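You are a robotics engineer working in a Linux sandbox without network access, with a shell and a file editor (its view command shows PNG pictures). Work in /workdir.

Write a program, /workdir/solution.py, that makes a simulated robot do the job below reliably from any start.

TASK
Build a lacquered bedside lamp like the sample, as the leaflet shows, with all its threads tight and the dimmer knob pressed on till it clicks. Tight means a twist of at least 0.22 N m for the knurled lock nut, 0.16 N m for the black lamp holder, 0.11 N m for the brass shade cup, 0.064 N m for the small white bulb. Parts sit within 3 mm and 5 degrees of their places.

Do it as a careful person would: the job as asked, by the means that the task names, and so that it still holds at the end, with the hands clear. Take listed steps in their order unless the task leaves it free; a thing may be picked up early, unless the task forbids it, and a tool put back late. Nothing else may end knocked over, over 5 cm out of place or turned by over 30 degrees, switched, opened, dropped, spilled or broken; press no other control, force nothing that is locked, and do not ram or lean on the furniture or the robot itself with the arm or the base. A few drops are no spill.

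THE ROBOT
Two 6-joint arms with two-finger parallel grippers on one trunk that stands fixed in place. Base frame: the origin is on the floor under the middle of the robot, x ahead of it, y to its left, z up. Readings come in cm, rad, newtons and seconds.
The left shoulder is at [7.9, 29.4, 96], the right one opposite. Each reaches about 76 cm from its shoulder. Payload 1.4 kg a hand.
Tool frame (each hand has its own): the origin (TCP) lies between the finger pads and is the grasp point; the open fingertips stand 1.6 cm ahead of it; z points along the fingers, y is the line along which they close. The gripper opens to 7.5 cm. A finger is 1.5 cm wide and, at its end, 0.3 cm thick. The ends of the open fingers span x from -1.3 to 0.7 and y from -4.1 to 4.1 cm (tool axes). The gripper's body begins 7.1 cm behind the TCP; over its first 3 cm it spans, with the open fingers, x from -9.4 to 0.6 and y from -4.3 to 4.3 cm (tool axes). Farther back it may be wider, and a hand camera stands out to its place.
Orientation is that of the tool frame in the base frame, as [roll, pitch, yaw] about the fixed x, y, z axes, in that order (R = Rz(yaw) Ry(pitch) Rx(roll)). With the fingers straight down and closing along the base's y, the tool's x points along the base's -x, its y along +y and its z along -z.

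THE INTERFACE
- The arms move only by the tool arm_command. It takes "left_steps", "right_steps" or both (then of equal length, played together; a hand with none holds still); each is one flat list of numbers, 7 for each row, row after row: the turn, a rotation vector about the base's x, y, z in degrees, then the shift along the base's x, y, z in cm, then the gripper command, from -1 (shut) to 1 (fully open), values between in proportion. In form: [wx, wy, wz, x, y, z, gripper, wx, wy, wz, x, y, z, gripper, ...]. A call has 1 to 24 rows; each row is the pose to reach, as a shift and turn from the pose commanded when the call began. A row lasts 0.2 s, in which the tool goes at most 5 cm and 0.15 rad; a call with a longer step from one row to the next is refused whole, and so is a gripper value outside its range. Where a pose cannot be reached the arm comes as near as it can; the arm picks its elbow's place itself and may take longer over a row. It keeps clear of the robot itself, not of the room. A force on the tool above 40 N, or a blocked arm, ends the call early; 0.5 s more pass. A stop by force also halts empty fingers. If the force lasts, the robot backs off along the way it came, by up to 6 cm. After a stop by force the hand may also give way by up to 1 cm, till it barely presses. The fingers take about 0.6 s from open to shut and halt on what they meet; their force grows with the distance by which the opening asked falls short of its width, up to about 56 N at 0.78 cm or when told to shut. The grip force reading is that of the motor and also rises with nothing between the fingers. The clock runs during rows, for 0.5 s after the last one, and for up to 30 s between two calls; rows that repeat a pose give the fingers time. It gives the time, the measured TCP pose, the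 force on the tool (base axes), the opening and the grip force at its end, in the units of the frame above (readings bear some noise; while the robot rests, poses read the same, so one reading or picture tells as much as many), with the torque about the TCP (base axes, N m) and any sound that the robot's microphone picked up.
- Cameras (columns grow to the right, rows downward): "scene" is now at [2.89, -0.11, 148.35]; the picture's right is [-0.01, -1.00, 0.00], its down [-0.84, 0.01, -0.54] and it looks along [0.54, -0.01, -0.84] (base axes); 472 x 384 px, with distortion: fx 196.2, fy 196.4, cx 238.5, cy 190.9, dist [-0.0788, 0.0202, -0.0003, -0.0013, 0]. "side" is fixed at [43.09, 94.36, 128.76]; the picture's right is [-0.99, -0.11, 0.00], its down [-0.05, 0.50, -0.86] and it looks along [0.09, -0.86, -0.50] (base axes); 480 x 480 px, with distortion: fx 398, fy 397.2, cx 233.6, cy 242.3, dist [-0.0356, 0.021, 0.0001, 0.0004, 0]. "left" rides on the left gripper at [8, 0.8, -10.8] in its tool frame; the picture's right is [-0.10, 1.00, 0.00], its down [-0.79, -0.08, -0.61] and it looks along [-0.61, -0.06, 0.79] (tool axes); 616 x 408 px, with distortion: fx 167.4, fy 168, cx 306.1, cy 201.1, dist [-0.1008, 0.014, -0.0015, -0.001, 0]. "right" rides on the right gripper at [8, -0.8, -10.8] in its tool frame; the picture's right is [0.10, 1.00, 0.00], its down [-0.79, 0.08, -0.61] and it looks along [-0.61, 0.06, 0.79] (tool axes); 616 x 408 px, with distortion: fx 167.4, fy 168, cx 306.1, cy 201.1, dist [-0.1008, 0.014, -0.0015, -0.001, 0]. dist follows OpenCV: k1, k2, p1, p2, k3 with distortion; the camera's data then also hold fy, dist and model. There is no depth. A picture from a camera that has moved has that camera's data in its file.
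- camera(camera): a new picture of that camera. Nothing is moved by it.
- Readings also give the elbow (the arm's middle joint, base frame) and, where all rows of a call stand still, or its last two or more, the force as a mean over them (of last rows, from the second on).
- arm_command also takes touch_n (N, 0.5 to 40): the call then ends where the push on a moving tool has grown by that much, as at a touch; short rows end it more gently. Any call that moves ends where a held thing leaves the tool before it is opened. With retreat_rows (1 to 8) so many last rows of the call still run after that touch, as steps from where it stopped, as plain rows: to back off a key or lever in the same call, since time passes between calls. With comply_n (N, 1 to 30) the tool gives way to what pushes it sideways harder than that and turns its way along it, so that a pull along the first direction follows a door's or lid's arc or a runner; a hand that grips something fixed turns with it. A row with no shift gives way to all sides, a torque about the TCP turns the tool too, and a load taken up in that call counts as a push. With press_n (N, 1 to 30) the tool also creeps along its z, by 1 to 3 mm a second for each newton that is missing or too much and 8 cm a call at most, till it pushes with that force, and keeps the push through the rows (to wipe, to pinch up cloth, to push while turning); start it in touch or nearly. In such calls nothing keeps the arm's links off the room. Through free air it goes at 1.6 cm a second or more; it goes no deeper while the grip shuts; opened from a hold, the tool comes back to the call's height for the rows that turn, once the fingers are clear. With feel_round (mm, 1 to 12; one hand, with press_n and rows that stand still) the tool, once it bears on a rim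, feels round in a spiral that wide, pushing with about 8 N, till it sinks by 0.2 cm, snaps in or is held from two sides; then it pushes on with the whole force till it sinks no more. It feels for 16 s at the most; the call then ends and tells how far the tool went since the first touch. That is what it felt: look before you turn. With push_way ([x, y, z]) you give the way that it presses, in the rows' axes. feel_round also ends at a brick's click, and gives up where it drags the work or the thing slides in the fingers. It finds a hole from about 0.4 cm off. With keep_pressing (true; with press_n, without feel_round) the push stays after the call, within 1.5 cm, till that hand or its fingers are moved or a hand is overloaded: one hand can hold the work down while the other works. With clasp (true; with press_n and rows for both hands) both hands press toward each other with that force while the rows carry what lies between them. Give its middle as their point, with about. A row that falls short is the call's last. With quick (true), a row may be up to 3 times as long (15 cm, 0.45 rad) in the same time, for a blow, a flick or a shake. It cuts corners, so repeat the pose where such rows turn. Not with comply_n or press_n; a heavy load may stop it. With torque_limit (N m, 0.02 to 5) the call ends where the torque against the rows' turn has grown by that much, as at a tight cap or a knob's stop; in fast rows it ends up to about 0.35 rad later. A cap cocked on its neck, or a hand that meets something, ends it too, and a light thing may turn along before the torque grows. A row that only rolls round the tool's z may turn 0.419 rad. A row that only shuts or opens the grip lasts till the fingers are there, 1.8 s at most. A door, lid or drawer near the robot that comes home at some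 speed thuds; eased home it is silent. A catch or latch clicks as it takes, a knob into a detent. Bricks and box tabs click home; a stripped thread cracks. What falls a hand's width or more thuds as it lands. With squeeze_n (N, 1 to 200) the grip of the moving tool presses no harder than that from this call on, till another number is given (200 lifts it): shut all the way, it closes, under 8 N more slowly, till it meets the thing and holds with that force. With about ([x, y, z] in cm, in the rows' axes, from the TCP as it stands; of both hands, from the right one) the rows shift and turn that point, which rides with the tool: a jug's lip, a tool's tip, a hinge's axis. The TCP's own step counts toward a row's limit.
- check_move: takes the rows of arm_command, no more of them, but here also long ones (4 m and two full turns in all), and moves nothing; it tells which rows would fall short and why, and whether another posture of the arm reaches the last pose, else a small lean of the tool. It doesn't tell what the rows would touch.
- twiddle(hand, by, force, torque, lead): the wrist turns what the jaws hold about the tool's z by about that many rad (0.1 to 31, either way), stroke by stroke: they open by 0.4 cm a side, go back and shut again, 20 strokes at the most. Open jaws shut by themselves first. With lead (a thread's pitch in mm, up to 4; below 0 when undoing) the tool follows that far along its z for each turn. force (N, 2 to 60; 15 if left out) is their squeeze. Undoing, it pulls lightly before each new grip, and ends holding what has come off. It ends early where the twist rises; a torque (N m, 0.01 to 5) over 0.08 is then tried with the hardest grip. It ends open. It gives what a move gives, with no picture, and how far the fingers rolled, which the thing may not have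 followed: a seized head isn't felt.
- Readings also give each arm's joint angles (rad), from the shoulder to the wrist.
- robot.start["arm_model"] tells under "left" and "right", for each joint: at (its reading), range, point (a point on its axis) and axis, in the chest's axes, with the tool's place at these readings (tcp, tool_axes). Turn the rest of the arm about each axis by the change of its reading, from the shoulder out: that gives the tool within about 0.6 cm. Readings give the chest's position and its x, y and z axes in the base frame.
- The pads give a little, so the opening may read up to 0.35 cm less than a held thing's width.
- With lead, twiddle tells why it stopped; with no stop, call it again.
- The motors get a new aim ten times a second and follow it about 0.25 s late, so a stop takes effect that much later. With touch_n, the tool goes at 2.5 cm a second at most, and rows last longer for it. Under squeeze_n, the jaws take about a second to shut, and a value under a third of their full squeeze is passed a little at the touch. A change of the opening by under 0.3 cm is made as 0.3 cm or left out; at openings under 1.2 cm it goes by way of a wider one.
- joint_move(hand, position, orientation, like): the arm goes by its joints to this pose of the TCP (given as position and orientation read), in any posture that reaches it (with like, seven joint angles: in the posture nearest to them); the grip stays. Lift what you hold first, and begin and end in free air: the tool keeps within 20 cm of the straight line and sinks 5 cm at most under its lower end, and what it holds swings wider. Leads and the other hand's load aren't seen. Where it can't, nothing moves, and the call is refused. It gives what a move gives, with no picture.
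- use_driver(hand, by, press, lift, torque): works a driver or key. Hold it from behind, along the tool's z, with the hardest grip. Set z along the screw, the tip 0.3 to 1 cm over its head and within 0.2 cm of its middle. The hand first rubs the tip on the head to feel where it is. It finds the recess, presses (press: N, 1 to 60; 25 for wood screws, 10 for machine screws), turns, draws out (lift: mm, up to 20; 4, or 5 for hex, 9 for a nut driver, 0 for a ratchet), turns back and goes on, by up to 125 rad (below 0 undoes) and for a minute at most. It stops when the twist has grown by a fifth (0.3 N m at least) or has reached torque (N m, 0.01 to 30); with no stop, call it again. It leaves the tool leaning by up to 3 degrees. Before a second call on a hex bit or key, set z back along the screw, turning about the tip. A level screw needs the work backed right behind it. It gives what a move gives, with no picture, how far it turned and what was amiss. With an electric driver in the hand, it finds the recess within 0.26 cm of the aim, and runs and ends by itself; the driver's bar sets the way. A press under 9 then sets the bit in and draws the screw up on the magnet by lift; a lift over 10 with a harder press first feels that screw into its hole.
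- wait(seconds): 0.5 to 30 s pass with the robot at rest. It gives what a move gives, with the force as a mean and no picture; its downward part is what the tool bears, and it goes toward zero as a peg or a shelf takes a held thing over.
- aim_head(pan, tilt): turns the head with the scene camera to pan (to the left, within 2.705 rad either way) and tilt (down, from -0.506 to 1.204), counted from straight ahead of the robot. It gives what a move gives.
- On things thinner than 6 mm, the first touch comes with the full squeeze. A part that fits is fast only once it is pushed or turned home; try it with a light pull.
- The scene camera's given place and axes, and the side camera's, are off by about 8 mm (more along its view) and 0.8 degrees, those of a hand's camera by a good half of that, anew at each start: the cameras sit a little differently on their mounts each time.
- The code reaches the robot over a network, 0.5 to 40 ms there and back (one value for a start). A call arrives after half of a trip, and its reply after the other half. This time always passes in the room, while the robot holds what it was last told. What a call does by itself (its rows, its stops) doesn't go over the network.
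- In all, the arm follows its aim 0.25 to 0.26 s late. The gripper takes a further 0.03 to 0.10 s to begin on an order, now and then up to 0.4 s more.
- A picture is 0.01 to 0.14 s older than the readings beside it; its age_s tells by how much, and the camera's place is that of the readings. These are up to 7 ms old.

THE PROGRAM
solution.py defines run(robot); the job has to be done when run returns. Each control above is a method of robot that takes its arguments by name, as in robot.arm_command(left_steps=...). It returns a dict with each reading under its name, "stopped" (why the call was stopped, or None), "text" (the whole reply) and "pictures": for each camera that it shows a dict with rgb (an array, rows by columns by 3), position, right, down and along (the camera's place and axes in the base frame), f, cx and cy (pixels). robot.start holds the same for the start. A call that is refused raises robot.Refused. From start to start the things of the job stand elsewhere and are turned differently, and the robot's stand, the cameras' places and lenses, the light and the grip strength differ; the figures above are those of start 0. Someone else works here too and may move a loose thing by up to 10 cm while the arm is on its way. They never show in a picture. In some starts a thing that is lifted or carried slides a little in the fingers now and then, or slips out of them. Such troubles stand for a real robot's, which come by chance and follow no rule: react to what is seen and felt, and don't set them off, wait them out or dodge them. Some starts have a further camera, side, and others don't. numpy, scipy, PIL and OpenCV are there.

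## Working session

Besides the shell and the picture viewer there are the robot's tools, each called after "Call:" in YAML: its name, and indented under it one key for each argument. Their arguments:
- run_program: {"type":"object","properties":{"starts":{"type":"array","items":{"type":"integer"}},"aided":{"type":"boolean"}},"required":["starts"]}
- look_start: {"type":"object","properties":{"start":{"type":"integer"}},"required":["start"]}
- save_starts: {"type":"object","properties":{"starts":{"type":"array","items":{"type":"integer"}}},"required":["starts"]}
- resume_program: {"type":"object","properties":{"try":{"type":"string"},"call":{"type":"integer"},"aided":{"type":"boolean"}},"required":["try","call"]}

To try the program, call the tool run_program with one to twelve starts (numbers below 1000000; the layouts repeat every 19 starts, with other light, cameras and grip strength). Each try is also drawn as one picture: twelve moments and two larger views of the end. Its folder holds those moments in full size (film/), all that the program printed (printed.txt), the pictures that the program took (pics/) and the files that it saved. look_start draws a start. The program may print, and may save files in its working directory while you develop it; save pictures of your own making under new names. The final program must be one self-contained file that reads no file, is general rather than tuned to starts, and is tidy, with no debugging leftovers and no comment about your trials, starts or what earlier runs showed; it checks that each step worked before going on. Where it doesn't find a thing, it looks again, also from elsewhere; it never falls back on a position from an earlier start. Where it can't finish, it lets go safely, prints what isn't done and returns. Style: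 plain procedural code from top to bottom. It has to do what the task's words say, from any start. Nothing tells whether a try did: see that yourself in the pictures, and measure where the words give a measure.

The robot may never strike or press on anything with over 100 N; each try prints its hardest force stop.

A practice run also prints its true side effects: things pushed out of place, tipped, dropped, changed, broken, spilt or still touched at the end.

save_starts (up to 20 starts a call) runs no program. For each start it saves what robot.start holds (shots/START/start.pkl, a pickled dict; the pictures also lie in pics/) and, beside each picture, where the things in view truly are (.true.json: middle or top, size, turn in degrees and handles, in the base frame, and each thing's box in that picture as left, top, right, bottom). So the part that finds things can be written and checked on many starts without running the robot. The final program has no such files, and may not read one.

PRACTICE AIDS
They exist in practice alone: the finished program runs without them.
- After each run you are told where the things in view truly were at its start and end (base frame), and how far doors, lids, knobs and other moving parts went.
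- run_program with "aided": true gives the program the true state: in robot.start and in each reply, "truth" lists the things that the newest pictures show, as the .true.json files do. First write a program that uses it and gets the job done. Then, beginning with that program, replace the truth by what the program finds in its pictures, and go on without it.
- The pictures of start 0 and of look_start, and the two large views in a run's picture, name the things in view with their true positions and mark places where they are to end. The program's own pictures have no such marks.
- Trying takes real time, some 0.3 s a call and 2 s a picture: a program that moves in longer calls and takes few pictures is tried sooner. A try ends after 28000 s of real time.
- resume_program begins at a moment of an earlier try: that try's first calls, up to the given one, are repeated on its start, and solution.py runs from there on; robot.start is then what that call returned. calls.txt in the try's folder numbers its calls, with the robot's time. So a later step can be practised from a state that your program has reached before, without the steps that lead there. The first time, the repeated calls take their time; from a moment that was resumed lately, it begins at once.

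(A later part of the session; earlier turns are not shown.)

```bash
cd /workdir && cat src/50_job.py
```

```text
# ---------------------------------------------------------------- looking

VIEWS = [(36, 40, 97, 5, 5), (46, 36, 97, 20, -15), (46, 20, 98, 40, 15), (42, 9, 97, 20, -10), (33, 14, 97, 0, -45),
         (46, 28, 99, 45, -40), (22, 42, 99, 10, -15)]


def photograph(camera):
    return develop(STATE["robot"].camera(camera=camera)["pictures"][camera], camera)


def look(*cameras, reaches=(4, 2.5, 1.5)):
    """Takes pictures and fits the belief to them."""
    forget_wobbles()
    pictures = [photograph(camera) for camera in cameras]
    adjust(pictures, reaches)
    keep_pictures(pictures)  #D
    return pictures


def survey():
    """Looks over the whole table with all cameras."""
    for hand in HANDS:
        park(hand)
    forget_wobbles()
    pictures = [photograph("scene")]
    for hand in HANDS:
        ARM[hand]["grip"] = 1.0
        for view in VIEWS:
            goal = posture_for(hand, side_pose(hand, *view))
            if goal is not None and clearance(hand, goal, hand_points(hand, 7.5), obstacles()) > 2.5:
                travel(hand, goal)
                pictures.append(photograph(hand))
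    (second_sight if STATE["calibrated"] else first_sight)(pictures)
    keep_pictures(pictures[:1], pictures)  #D


def level_way(heading):
    return np.array([np.cos(np.radians(heading)), np.sin(np.radians(heading)), 0])


def raised(pose, height):
    return frame(height * UP) @ pose


def on_lamp(height, offset=0):
    """A point at a height over the foot of the lamp's base, on its axis or offset from that."""
    return apply(room_pose(first("base"))[0], height * UP + offset)


def watch(hand, point):
    """Brings a hand to where its camera sees both a point and the lamp's base, from its own side."""
    for back, swing in ((10, 15), (12, 15), (14, 0), (18, 0)):
        heading = shoulder_bearing(hand, point) + (swing if hand == "right" else -swing)
        goal = posture_for(hand, hand_pose(point - back * level_way(heading) + 1.5 * UP, 40, heading))
        if goal is not None and arms_gap(hand, goal) > 1.5:
            log("    watch", back, swing, arms_gap(hand, goal), level=2)  #D
            break
    if goal is None or np.abs(goal - ARM[hand]["motor"]).max() > 0.08:
        ARM[hand]["grip"] = 1.0
        travel(hand, goal)
        relax(hand)


def find_lamp_again(hand):
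    """Looks at the lamp after work that may have shifted it."""
    watch(hand, on_lamp(15))
    loosen(first("base")["name"], [0.3, 0.3, 0, 0, 0, 0])
    pictures = look(hand, reaches=(9, 6, 4, 2.5, 1.5))
    log("  lamp", on_lamp(0), pictures[0]["match"], level=1)  #D
    if fit_of(pictures, first("base")) < 0.4:
        raise Trouble("the lamp is not where it was")


# ---------------------------------------------------------------- picking up and setting down

# For each kind: the width between the fingers, and the height over its foot of its waist, where the fingers take it.
GRIPS = {"cone": (5.6, 0.35), "disc": (4.7, 0.42), "red bead": (4.0, 0.9), "green bead": (4.0, 0.9), "blue bead": (4.0, 0.9),
         "spacer": (2.5, 0.4), "vase": (5.3, 1.2), "neck": (3.6, 0.4), "nut": (2.9, 0.43), "holder": (3.0, 0.8),
         "cup": (5.6, 0.8), "bulb": (2.65, 3.6), "shade": (4.9, 3.9), "crown": (5.5, 1.0), "knob": (1.9, 0.6)}


def wrapped(angle):
    return (angle + 180) % 360 - 180


def grip_pose(waist, tilt, heading, floor=TABLE):
    """The tool frame in which the fingertips reach a little past a thing's waist, but keep above the floor."""
    corner, middle = (0.7 if tilt > 0 else -0.5), 0.1 + 0.6 * np.tanh(tilt / 20)
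    height = max(waist[2] - 0.6, floor + 0.13) + (corner - middle) * np.sin(np.radians(tilt))
    ahead = np.interp(tilt, [-30, 0, 45, 65], [-0.1, 0, 0.1, 0.45]) * level_way(heading)
    return hand_pose([*(waist + ahead)[:2], height], tilt, heading) @ frame([-middle, 0, -1.6])


def waist_of(thing):
    return apply(room_pose(thing)[0], GRIPS[thing["kind"]][1] * UP)


def held_frame(thing, tool):
    """A thing's frame in the tool's, once the jaws have shut on it and brought it square between them."""
    held, waist = np.linalg.inv(tool) @ room_pose(thing)[0], GRIPS[thing["kind"]][1] * UP
    middle, axis = apply(held, waist) * [1, 0, 1], held[:3, 2] * [1, 0, 1]
    axis /= np.linalg.norm(axis)
    return frame(middle, np.c_[np.cross([0, 1, 0], axis), [0, 1, 0], axis]) @ frame(-waist)


def lean_of(held):
    """The tilt of the tool at which a thing, held in that frame of the tool's, is upright."""
    return np.degrees(np.arctan2(-held[0, 2], -held[2, 2]))


def upright_pose(held, foot, heading):
    """The tool frame that holds a thing upright with its foot there."""
    rotation = hand_pose([0, 0, 0], lean_of(held), heading)[:3, :3]
    rotation = turn(np.cross(rotation @ held[:3, 2], UP)) @ rotation
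    return frame(foot - rotation @ held[:3, 3], rotation)


def is_lying(thing):
    return abs(room_pose(thing)[0][2, 2]) < 0.9


def axis_heading(pose):
    return np.degrees(np.arctan2(pose[1, 2], pose[0, 2]))


def grip_options(thing):
    """All ways in which a hand can take a thing from the table: cost, hand, tilt and heading."""
    pose, waist, cylinders, options = room_pose(thing)[0], waist_of(thing), obstacles([thing["name"]]), []
    for hand in HANDS:
        points, bearing = hand_points(hand, min(GRIPS[thing["kind"]][0] + 1.8, 7.5)), shoulder_bearing(hand, waist)
        headings = [(0, bearing + swing) for swing in range(-75, 76, 15)]
        if is_lying(thing):
            skews = (0, -20, 20, -40, 40) if thing["kind"] == "bulb" else (0,)
            headings = [(abs(skew) / 10, axis_heading(pose) + side + skew) for side in (0, 180) for skew in skews]
        for extra, heading in headings:
            for tilt in range(20 if pose[2, 2] > 0.9 else -28, 70, 4):
                tool = grip_pose(waist, tilt, heading)
                gap = apply(tool, np.vstack(BODY))[:, 2].min() - TABLE
                low = posture_for(hand, tool) if gap > 0.25 and within_reach(hand, tool) else None
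                high = reach(hand, raised(tool, 4), low)
                if high is not None:
                    gap = min(gap, clearance(hand, low, points, cylinders, 0))
                    cost = abs(wrapped(heading - bearing)) / 40 + 4 * max(0, 1.2 - gap) + 5 * max(0, 0.8 - high[2])
                    if gap > 0.25:
                        options.append((cost + extra + 0.3 * (hand != STATE["busy"]), hand, tilt, heading))
    return options


def plan_grip(thing, options, place, liked):
    """The option with which a thing can best be stood upright in a place, at about the liked tilt; None if none will do."""
    plans = []
    for cost, hand, tilt, heading in options:
        held = held_frame(thing, grip_pose(waist_of(thing), tilt, heading))
        lean = lean_of(held)
        there = posture_for(hand, upright_pose(held, place, shoulder_bearing(hand, place))) if liked - 28 < lean < 96 else None
        if there is not None:
            plans.append((cost + abs(lean - liked) / 10 + 5 * max(0, 0.8 - there[2]), hand, tilt, heading))
    log("  plan", thing["name"], min(plans, default=None))  #D
    return min(plans)[1:] if plans and min(plans)[0] < 5 else None


def come_down(hand, goal):
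    """Brings the tool from just above onto a point near the table, along the shoulder's arc."""
    tool, axes, points = chain(hand, ARM[hand]["motor"])
    arc = np.cross(axes[1], tool[:3, 3] - points[1])
    settle(hand, np.zeros(3), goal + 0.7 * arc / arc[2], 0.2, 0.3)
    return settle(hand, np.zeros(3), goal, 0.17, 0.15)


def check_place(hand, thing):
    """Looks at a thing from close by, to see that it is still there and just where."""
    if thing["kind"] == "bulb":
        near = waist_of(thing)
        lose(thing)
        pose = find_bulb(look(hand), near)
        log("  bulb", STATE["bulb score"], near, pose is not None and (apply(pose, 3.6 * UP), axis_heading(pose)))  #D
        if pose is None:
            raise Trouble("the bulb is not where it was")
        put(thing, pose, [0] * 6)
        return
    loosen(thing["name"], [0.1, 0.1, 0, 0, 0, 0])
    pictures = look(hand)
    log("  hover", pictures[0]["match"].get(thing["name"]), value(thing["name"])[:2], shows_colour(pictures, thing))  #D
    if fit_of(pictures, thing) < 0.25 or shows_colour(pictures, thing) < 0.25:
        raise Trouble(f"the {thing['kind']} is not where it was")


def pick(thing, hand, tilt, heading):
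    """Takes a thing from the table."""
    width, pose = GRIPS[thing["kind"]][0], room_pose(thing)[0]
    STATE["busy"], ARM[hand]["grip"] = hand, grip_for(width + 1.8)
    above = points_of(thing, pose)[:, 2].max() - waist_of(thing)[2] + 3
    travel(hand, posture_for(hand, raised(grip_pose(waist_of(thing), tilt, heading), above)))
    check_place(hand, thing)
    if is_lying(thing):
        heading += np.clip(wrapped(axis_heading(room_pose(thing)[0]) - axis_heading(pose)), -20, 20)
    glide(hand, raised(grip_pose(waist_of(thing), tilt, heading), 0.7))
    picture, = look(hand)
    log("  low", picture["match"].get(thing["name"]), value(thing["name"])[:2])  #D
    left = come_down(hand, grip_pose(waist_of(thing), tilt, heading)[:3, 3])
    set_jaws(hand, 0, squeeze_n=25 if thing["kind"] in ("bulb", "shade") else 40)
    held = held_frame(thing, tool_now(hand))
    log("  gripped", left, ARM[hand]["width"], STATE["reply"][hand + "_gripper_force"], held[:3, 3], held[:3, 2])  #D
    if abs(ARM[hand]["width"] - width - 0.05) > 0.45:
        raise Trouble(f"the fingers did not shut on the {thing['kind']}")
    put(thing, held, [0.2, 0.15, 0.2, 0.04, 0.03, 0.04] if is_lying(thing) else [0.1, 0.05, 0.1, 0.005, 0.01, 0.005], hand)
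    glide(hand, raised(tool_now(hand), 4))
    picture, = look(hand)
    log("  lifted", picture["match"].get(thing["name"]), ARM[hand]["width"], value(thing["name"]))  #D


def free_spots(thing, hand):
    """Places on the table with room around them and handy for that hand, the best first."""
    cylinders, shoulder = obstacles([thing["name"]]), apply(ARM[hand]["chest"], ARM[hand]["point"][0])
    spots = np.array([[x, y, TABLE] for x in range(36, 55, 3) for y in range(-42, 43, 3)])
    gaps = (np.linalg.norm(spots[:, None, :2] - cylinders[:, :2], axis=2) - cylinders[:, 2]).min(1)
    costs = np.abs(np.linalg.norm((spots - shoulder)[:, :2], axis=1) - 39) / 4 - np.minimum(gaps, 9)
    return [spots[k] for k in np.argsort(costs) if gaps[k] > radius_of(thing["kind"]) + 2][:8]


def setting_pose(thing, held, spot, tilt, heading):
    """The tool frame in which a held thing is over a spot and it or the hand all but touches the table, and the thing's height."""
    tool = hand_pose([0, 0, 0], tilt, heading)
    lowest = points_of(thing, tool @ held)[:, 2].min()
    rise = max(0.1 - lowest, 0.1 - apply(tool, FINGER)[:, 2].min(), 0.7 - apply(tool, np.vstack(BODY))[:, 2].min())
    tool[:3, 3] = spot + rise * UP - apply(tool @ held, GRIPS[thing["kind"]][1] * UP) * [1, 1, 0]
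    return tool, lowest + rise


def plan_shift(thing, options):
    """How to take a thing and set it down so that it is handier: the option for the grip, and the tool's frame at the end."""
    plans, cylinders = [], obstacles([thing["name"]])
    nearer = min(HANDS, key=lambda hand: abs(shoulder_bearing(hand, on_lamp(0))))
    for cost, hand, tilt, heading in options:
        held = held_frame(thing, grip_pose(waist_of(thing), tilt, heading))
        for swing in range(-90, 91, 30):
            if thing["kind"] == "bulb":
                ends = [(abs(wrapped(swing + 180 * (lean_of(held) < tilt))) / 30 + abs(tilt) / 20, tilt)]
            else:
                ends = [(abs(lean_of(held) - end) / 8, end) for end in {tilt, *range(-64, 84, 8)}]
            for left, end in ends:
                drop = setting_pose(thing, held, np.zeros(3), end, 0)[1]
                plans.append((cost + left + drop + abs(swing) / 60, hand, tilt, heading, end, swing, held))
    spots = {hand: free_spots(thing, hand if is_lying(thing) else nearer) for hand in HANDS}
    for _, hand, tilt, heading, end, swing, held in sorted(plans, key=lambda plan: plan[0])[:300]:
        for spot in spots[hand]:
            tool = setting_pose(thing, held, spot, end, shoulder_bearing(hand, spot) + swing)[0]
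            low = posture_for(hand, tool) if within_reach(hand, tool) else None
            if reach(hand, raised(tool, 4), low) is not None and clearance(hand, low, hand_points(hand, 7.5), cylinders, 0) > 1:
                log("  shift", thing["name"], hand, tilt, heading, "->", spot, end, swing, "lean", lean_of(held))  #D
                return (hand, tilt, heading), tool
    raise Trouble(f"no hand can take the {thing['kind']}")


def let_go(hand, thing, pose, on, sigma):
    """Opens the fingers on a thing that then has that frame."""
    set_jaws(hand, min(GRIPS[thing["kind"]][0] + 1.4, 7.5))
    put(thing, pose, sigma, on)


def set_down(hand, thing, tool):
    """Sets a held thing down on the table."""
    travel(hand, posture_for(hand, raised(tool, 4)))
    glide(hand, raised(tool, 0.7))
    come_down(hand, tool[:3, 3])
    let_go(hand, thing, room_pose(thing)[0], "table", [0.2, 0.2, 0.1, 0, 0, 0])
    glide(hand, raised(tool, 4))


def fetch(thing, place, liked=42):
    """Gets a thing into a hand that can stand it upright in a place, by way of the table if need be; gives that hand."""
    for _ in range(5):
        if thing["anchor"] is None:
            raise Trouble(f"the {thing['kind']} is not to be seen")
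        options = grip_options(thing)
        plan = plan_grip(thing, options, place, liked)
        if plan:
            pick(thing, *plan)
            return plan[0]
        plan, tool = plan_shift(thing, options)
        pick(thing, *plan)
        set_down(plan[0], thing, tool)
        check_place(plan[0], thing)
    raise Trouble(f"no hand gets a good hold of the {thing['kind']}")


# ---------------------------------------------------------------- putting on

# Heights over the foot of the lamp's base.
ROD_TOP, HOLDER_TOP = 19.5, 22.2
THICKNESS = {"cone": 1.8, "disc": 0.9, "green bead": 1.8, "red bead": 1.8, "blue bead": 1.8, "spacer": 0.8, "vase": 3.2, "neck": 1.4}


def heading_of(hand):
    across = tool_now(hand)[:3, 1]
    return np.degrees(np.arctan2(-across[0], across[1]))


def lamp_top():
    """The height of all that is built so far."""
    return max([ROD_TOP] + [pose_of(thing)[2, 3] + height_of(thing["kind"]) for thing in THINGS if thing["on"] == "base"])


def carry_over(hand, thing):
    """Carries the held thing to above the lamp."""
    travel(hand, posture_for(hand, upright_pose(pose_of(thing), on_lamp(lamp_top() + 2), shoulder_bearing(hand, on_lamp(0)))))


def line_up(hand, thing, rim, offset):
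    """Brings the held thing upright to just above a rim, given as a function, by the pictures of both hands."""
    for _ in range(4):
        pose = room_pose(thing)[0]
        if np.linalg.norm(rim() + 0.7 * UP - pose[:3, 3]) > 0.9 or pose[2, 2] < np.cos(0.035):
            glide(hand, upright_pose(pose_of(thing), rim() + 0.7 * UP, heading_of(hand)))
        watch(other(hand), np.r_[rim()[:2], np.clip(rim()[2], TABLE + 8, TABLE + 23)])
        relax(hand)
        loosen(thing["name"], [0.05, 0.03, 0.05, 0, 0.003, 0])
        loosen(first("base")["name"], [0.03, 0.03, 0, 0, 0, 0])
        pictures = look(*HANDS)
        pose, goal = room_pose(thing)[0], rim() + 0.7 * UP + offset
        miss = np.linalg.norm((goal - pose[:3, 3])[:2])
        log("  over", *[p["match"].get(t["name"]) for p in pictures for t in (thing, first("base"))], value(thing["name"]), rim(), miss, pose[:2, 2])  #D
        if pose[2, 2] > np.cos(0.045) and settle(hand, pose_of(thing)[:3, 3], goal, 0.05, 0.35) and miss < 0.4:
            return


def set_over(hand, thing, rim, depth):
    """Lines the held thing up and lowers it till its foot is that deep under the rim; tries round about if it is held up."""
    for attempt in range(9):
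        line_up(hand, thing, rim, 0.09 * np.sqrt(attempt) * level_way(137.5 * attempt))
        if DEV.get('probe'): log("   truth", true(thing["kind"].split()[-1]), true("holder"))  #D
        sink(hand, room_pose(thing)[0][2, 3] - rim()[2] + depth + 0.5)
        for size in (0.8, 1.0, None):
            sunk = rim() - room_pose(thing)[0][:3, 3]
            log("  sunk", sunk, (ARM[hand]["command"] - ARM[hand]["motor"])[1] * 1000, probe(thing))  #D
            if sunk[2] > depth * (1 - 0.05 * attempt) and np.hypot(*sunk[:2]) < 0.6:
                if DEV.get("wiggle") and size == 0.8: wiggle(hand, 0.8); wiggle(hand, 1.0)  #D
                return
            if size:
                wiggle(hand, size)
        sink(hand, -0.7 - sunk[2])
    raise Trouble(f"the {thing['kind']} does not go into its place")


def press_lightly(hand, thing, foot):
    """Lowers the held thing, with next to no force, to where it comes to rest at about the height of that point."""
    for _ in range(DEV.get('sinks', 1)):
        sink(hand, min(room_pose(thing)[0][2, 3] - foot[2] + 0.4, 1.0))
        log("  rest", foot - room_pose(thing)[0][:3, 3], (ARM[hand]["command"] - ARM[hand]["motor"])[1] * 1000, probe(thing))  #D
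        if (ARM[hand]["command"] - ARM[hand]["motor"])[1] > 0.028: break  #D


def back_off(hand):
    glide(hand, tool_now(hand) @ frame([0, 0, -6]))


def check_placed(hand, thing):
    loosen(first("base")["name"], [0.05, 0.05, 0, 0, 0, 0])
    picture, = look(hand)
    log("  placed", picture["match"].get(thing["name"]), value(thing["name"])[:3], on_lamp(0), shows_colour([picture], thing), true(thing["kind"].split()[-1]))  #D


def slip_on(thing):
    """Slips a part over the rod and lets it go as near to its place as the fingers allow."""
    level = 2.5 + sum(THICKNESS[each["kind"]] for each in THINGS if each["on"] == "base")
    hand = fetch(thing, on_lamp(ROD_TOP + 2))
    carry_over(hand, thing)
    set_over(hand, thing, lambda: on_lamp(ROD_TOP), 0.33)
    lowest = max(level + 0.15, ROD_TOP + 1.5 - 7.1 / max(-tool_now(hand)[2, 2], 0.6))
    glide(hand, raised(tool_now(hand), on_lamp(lowest)[2] - room_pose(thing)[0][2, 3]), 0.35)
    let_go(hand, thing, frame(level * UP), "base", [0.04, 0.04, 0.15, 0, 0, 0])
    back_off(hand)
    check_placed(other(hand), thing)


def set_in(thing, rim, level, liked):
    """Sets the shade or the crown into the rim under it."""
    hand = fetch(thing, on_lamp(lamp_top() + 2), liked)
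    carry_over(hand, thing)
    set_over(hand, thing, lambda: on_lamp(rim), min(0.6 * (rim - level), 0.4))
    press_lightly(hand, thing, on_lamp(level))
    level = room_pose(thing)[0][2, 3] - TABLE  #D
    let_go(hand, thing, frame(level * UP), "base", [0.06, 0.06, 0.15, 0.01, 0.01, 0])
    back_off(hand)
    check_placed(other(hand), thing)


# ---------------------------------------------------------------- threads

# For each kind: the rim that it goes over or into, the height of its foot where it meets its thread, the thread's turns and pitch,
# the twist that makes it tight, and the squeezes for running it down and for tightening it.
THREADS = {"nut": (ROD_TOP, 18.58, 6, 0.15, 0.22, 15, 45), "holder": (ROD_TOP, 19.2, 3, 0.15, 0.16, 12, 40),
           "cup": (HOLDER_TOP, 19.7, 1.5, 0.15, 0.11, 7, 22), "bulb": (HOLDER_TOP, 20.5, 1.5, 0.15, 0.064, 8, 22)}


def ramp(angle, pace):
    """The angles, row by row, of a turn that starts and ends gently."""
    count = int(abs(angle) / pace) + 3
    speeds = np.minimum(np.minimum(np.arange(1, count + 1) / 2, np.arange(count, 0, -1) / 3), 1)
    return angle * np.cumsum(speeds) / speeds.sum()


def start_thread(hand, thing):
    """Sets the held thing on its thread and gives it a first turn, till it holds against a light pull."""
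    rim, start = THREADS[thing["kind"]][:2]
    for _ in range(4):
        set_over(hand, thing, lambda: on_lamp(rim), min(rim - start - 0.05, 0.35))
        press_lightly(hand, thing, on_lamp(start))
        park(other(hand))
        tool, axis = raised(tool_now(hand), -0.5), on_lamp(0)
        trace(hand, [turn_about(axis, np.radians(angle) * UP) @ tool for angle in ramp(-36, 3)])
        height = tool_now(hand)[2, 3]
        log("  turned", on_lamp(rim) - room_pose(thing)[0][:3, 3], probe(thing))  #D
        sink(hand, -1.7)
        log("  pulled", tool_now(hand)[2, 3] - height, probe(thing))  #D
        if tool_now(hand)[2, 3] - height < 0.75:
            relax(hand)
            return
        glide(hand, raised(tool_now(hand), on_lamp(rim + 1)[2] - room_pose(thing)[0][2, 3]))
        glide(hand, upright_pose(pose_of(thing), on_lamp(rim + 1), shoulder_bearing(hand, axis)))
    raise Trouble(f"the {thing['kind']} does not take its thread")


def turning_pose(hand, thing, angle):
    """The tool frame for turning a thing on the lamp, at an angle from the shoulder's bearing."""
    return grip_pose(waist_of(thing), 68, shoulder_bearing(hand, on_lamp(0)) + angle, room_pose(thing)[0][2, 3])


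def swing(hand, thing, angles, squeeze=None):
    """Takes the hand round the lamp through those angles: open, or turning the thing with that squeeze."""
    ARM[hand]["grip"] = -1.0 if squeeze else grip_for(GRIPS[thing["kind"]][0] + 1.4)
    poses = [frame(STATE["miss"]) @ turning_pose(hand, thing, angle) for angle in angles]
    trace(hand, poses, **({"squeeze_n": squeeze} if squeeze else {}))


def swing_back(hand, thing, angle):
    """Swings the open hand to where a stroke begins, and learns by how much it misses that place."""
    now = heading_of(hand) - shoulder_bearing(hand, on_lamp(0))
    swing(hand, thing, now + ramp(angle - now, 7.8))
    STATE["miss"] = np.clip(STATE["miss"] + 0.6 * (turning_pose(hand, thing, angle) - tool_now(hand))[:3, 3], -0.4, 0.4)


def twist_on_lamp(hand):
    """The torque about the lamp's axis that the arm's motors give, joint friction included."""
    reply = STATE["reply"]
    return reply[hand + "_wrist_torque"][2] + np.cross(tool_now(hand)[:3, 3] - on_lamp(0), reply[hand + "_force"])[2] / 100


def advance(thing, angle):
    """Notes that a thing has been screwed down by that angle."""
    _, start, turns, pitch = THREADS[thing["kind"]][:4]
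    thing["anchor"] = frame(max(thing["anchor"][2, 3] - pitch * angle / 360, start - turns * pitch) * UP)
    follow_truth(thing)  #D


def run_down(hand, thing):
    """Screws a thing down in long strokes to a little short of its seat, with a grip that would slip there."""
    _, start, turns, pitch, _, squeeze, _ = THREADS[thing["kind"]]
    while (left := (thing["anchor"][2, 3] - start) / pitch * 360 + turns * 360 - 50) > 20:
        swing_back(hand, thing, 54)
        swing(hand, thing, 54 + ramp(-min(left, 108), 7.8), squeeze)
        log("   stroke", STATE["reply"]["t"], left, STATE["miss"], ARM[hand]["width"], twist_on_lamp(hand), probe(thing) if thing["kind"] in ("cup", "bulb") else "")  #D
        advance(thing, min(left, 108))


def tighten(hand, thing):
    """Turns a thing on in small steps till the twist, less what the same steps take with open fingers, is amply enough."""
    need, _, squeeze = THREADS[thing["kind"]][4:]
    angles, friction = np.arange(28, -37, -8), []
    swing_back(hand, thing, 36)
    for angle in angles:
        swing(hand, thing, [angle + 4, angle])
        friction.append(twist_on_lamp(hand))
    log("   free", np.array(friction))  #D
    friction = np.polyfit(angles, friction, 2)
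    for _ in range(DEV.get('windows', 10)):
        swing_back(hand, thing, 36)
        angle, twists = 36, [0, 0]
        while angle > -34:
            step = 8 if twists[-1] < 0.045 else 3 if twists[-1] < 1.1 * need + 0.07 else 1
            swing(hand, thing, [angle - step / 2, angle - step], squeeze)
            angle -= step
            twists.append(twist_on_lamp(hand) - np.polyval(friction, angle))
            if min(twists[-2:]) > 1.1 * need + 0.07:
                log("   tight", angle, np.array(twists), probe(thing), level=0)  #D
                overload(hand, thing, angle, friction)  #D
                return
        log("   window", np.array(twists), probe(thing))  #D
        advance(thing, 72)
    raise Trouble(f"the {thing['kind']} does not get tight")


def screw_on(thing):
    rim, start, turns, pitch = THREADS[thing["kind"]][:4]
    hand = fetch(thing, on_lamp(rim + 2), 75 if thing["kind"] == "bulb" else 44)
    carry_over(hand, thing)
    start_thread(hand, thing)
    let_go(hand, thing, frame(start * UP), "base", [0.03, 0.03, 0.08, 0, 0, 0])
    advance(thing, 36)
    STATE["miss"] = np.zeros(3)
    glide(hand, turning_pose(hand, thing, heading_of(hand) - shoulder_bearing(hand, on_lamp(0))))
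    run_down(hand, thing)
    tighten(hand, thing)
    let_go(hand, thing, frame((start - turns * pitch) * UP), "base", [0.03, 0.03, 0.08, 0, 0, 0])
    follow_truth(thing)  #D
    back_off(hand)
    find_lamp_again(hand)


# ---------------------------------------------------------------- the knob

STIFFNESS = np.array([80, 80, 80, 10, 10, 10])


def look_for_pin():
    """Finds the knob's pin on the base from several sides."""
    pictures, front = [], on_lamp(2.5, np.array([-4.6, 0, 0]))
    forget_wobbles()
    for hand in HANDS:
        STATE["busy"], ARM[hand]["grip"] = hand, 1.0
        for back, rise, tilt, swing in ((6, 7, 30, 0), (7, 3, 40, 15)):
            heading = shoulder_bearing(hand, front) + (swing if hand == "left" else -swing)
            goal = posture_for(hand, hand_pose(front - back * level_way(heading) + rise * UP, tilt, heading))
            if goal is not None and clearance(hand, goal, hand_points(hand, 7.5), obstacles()) > 0.5:
                travel(hand, goal)
                pictures.append(photograph(hand))
    adjust(pictures)
    pose = find_pin(pictures)
    if pose is None:
        raise Trouble("the knob's pin is not to be seen")
    THINGS[:] = [thing for thing in THINGS if thing["kind"] != "pin"] + [dict(name="pin", kind="pin")]
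    put(first("pin"), pose, [0.05, 0.1, 0.03, 0, 0, 0], "base")
    adjust(pictures, (2, 1.5))
    keep_pictures(pictures[-1:], pictures)  #D
    log("  pin", pose_of(first("pin"))[:3, 3], [p["match"].get("pin") for p in pictures])  #D


def pin_top():
    return apply(room_pose(first("pin"))[0], height_of("pin") * UP)


def knob_heading(hand):
    """The heading in which a hand comes at the pin: toward the lamp's axis, a little from its own side."""
    inward = on_lamp(0) - pin_top()
    return np.degrees(np.arctan2(inward[1], inward[0])) + (-10 if hand == "left" else 10)


def press_down(hand, point):
    """Presses straight down with a point of the tool, harder and harder, till something clicks. Tells whether it did."""
    arm = ARM[hand]
    tool, axes, points = chain(hand, arm["motor"])
    per_newton = -np.cross(axes, apply(tool, point) - points)[:, 2] / 100 / STIFFNESS
    start, clicked = arm["motor"], False
    for force in range(4, 37, 3):
        send(hand, [start + share * per_newton for share in (force - 1.5, force, force)])
        clicked = "click" in STATE["reply"]["text"]
        log("   press", force, STATE["reply"][hand + "_force"], (arm["motor"] - start) * 1000, apply(tool_now(hand), point), probe(first("knob")))  #D
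        if clicked:
            break
    send(hand, [start + share * per_newton for share in np.linspace(force, 0, 5)])
    return clicked


def fit_knob(knob):
    """Sets the knob on its pin and presses it home with the tips of the shut fingers."""
    look_for_pin()
    hand = fetch(knob, pin_top() + 2 * UP, 50)
    above = upright_pose(pose_of(knob), pin_top() + 1.5 * UP, knob_heading(hand))
    travel(hand, posture_for(hand, frame(2 * UP - 4 * level_way(knob_heading(hand))) @ above))
    glide(hand, above)
    set_over(hand, knob, pin_top, 0.2)
    press_lightly(hand, knob, pin_top() - 0.3 * UP)
    let_go(hand, knob, raised(pose_of(first("pin")), 0.3), "base", [0.03, 0.03, 0.15, 0, 0, 0])
    glide(hand, raised(tool_now(hand), 2))
    check_placed(other(hand), knob)
    corner, top = np.array([0.7, 0, 1.6]), apply(room_pose(knob)[0], height_of("knob") * UP)
    set_jaws(hand, 0, squeeze_n=20)
    glide(hand, hand_pose(top + 0.6 * UP, 52, knob_heading(hand)) @ frame(-corner))
    settle(hand, corner, top + 0.5 * UP, 0.15, 0.3)
    sink(hand, 0.9)
    clicked = press_down(hand, corner)
    glide(hand, frame(2 * UP - 4 * level_way(knob_heading(hand))) @ tool_now(hand))
    check_placed(other(hand), knob)
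    if not clicked:
        raise Trouble("the knob does not click")
```

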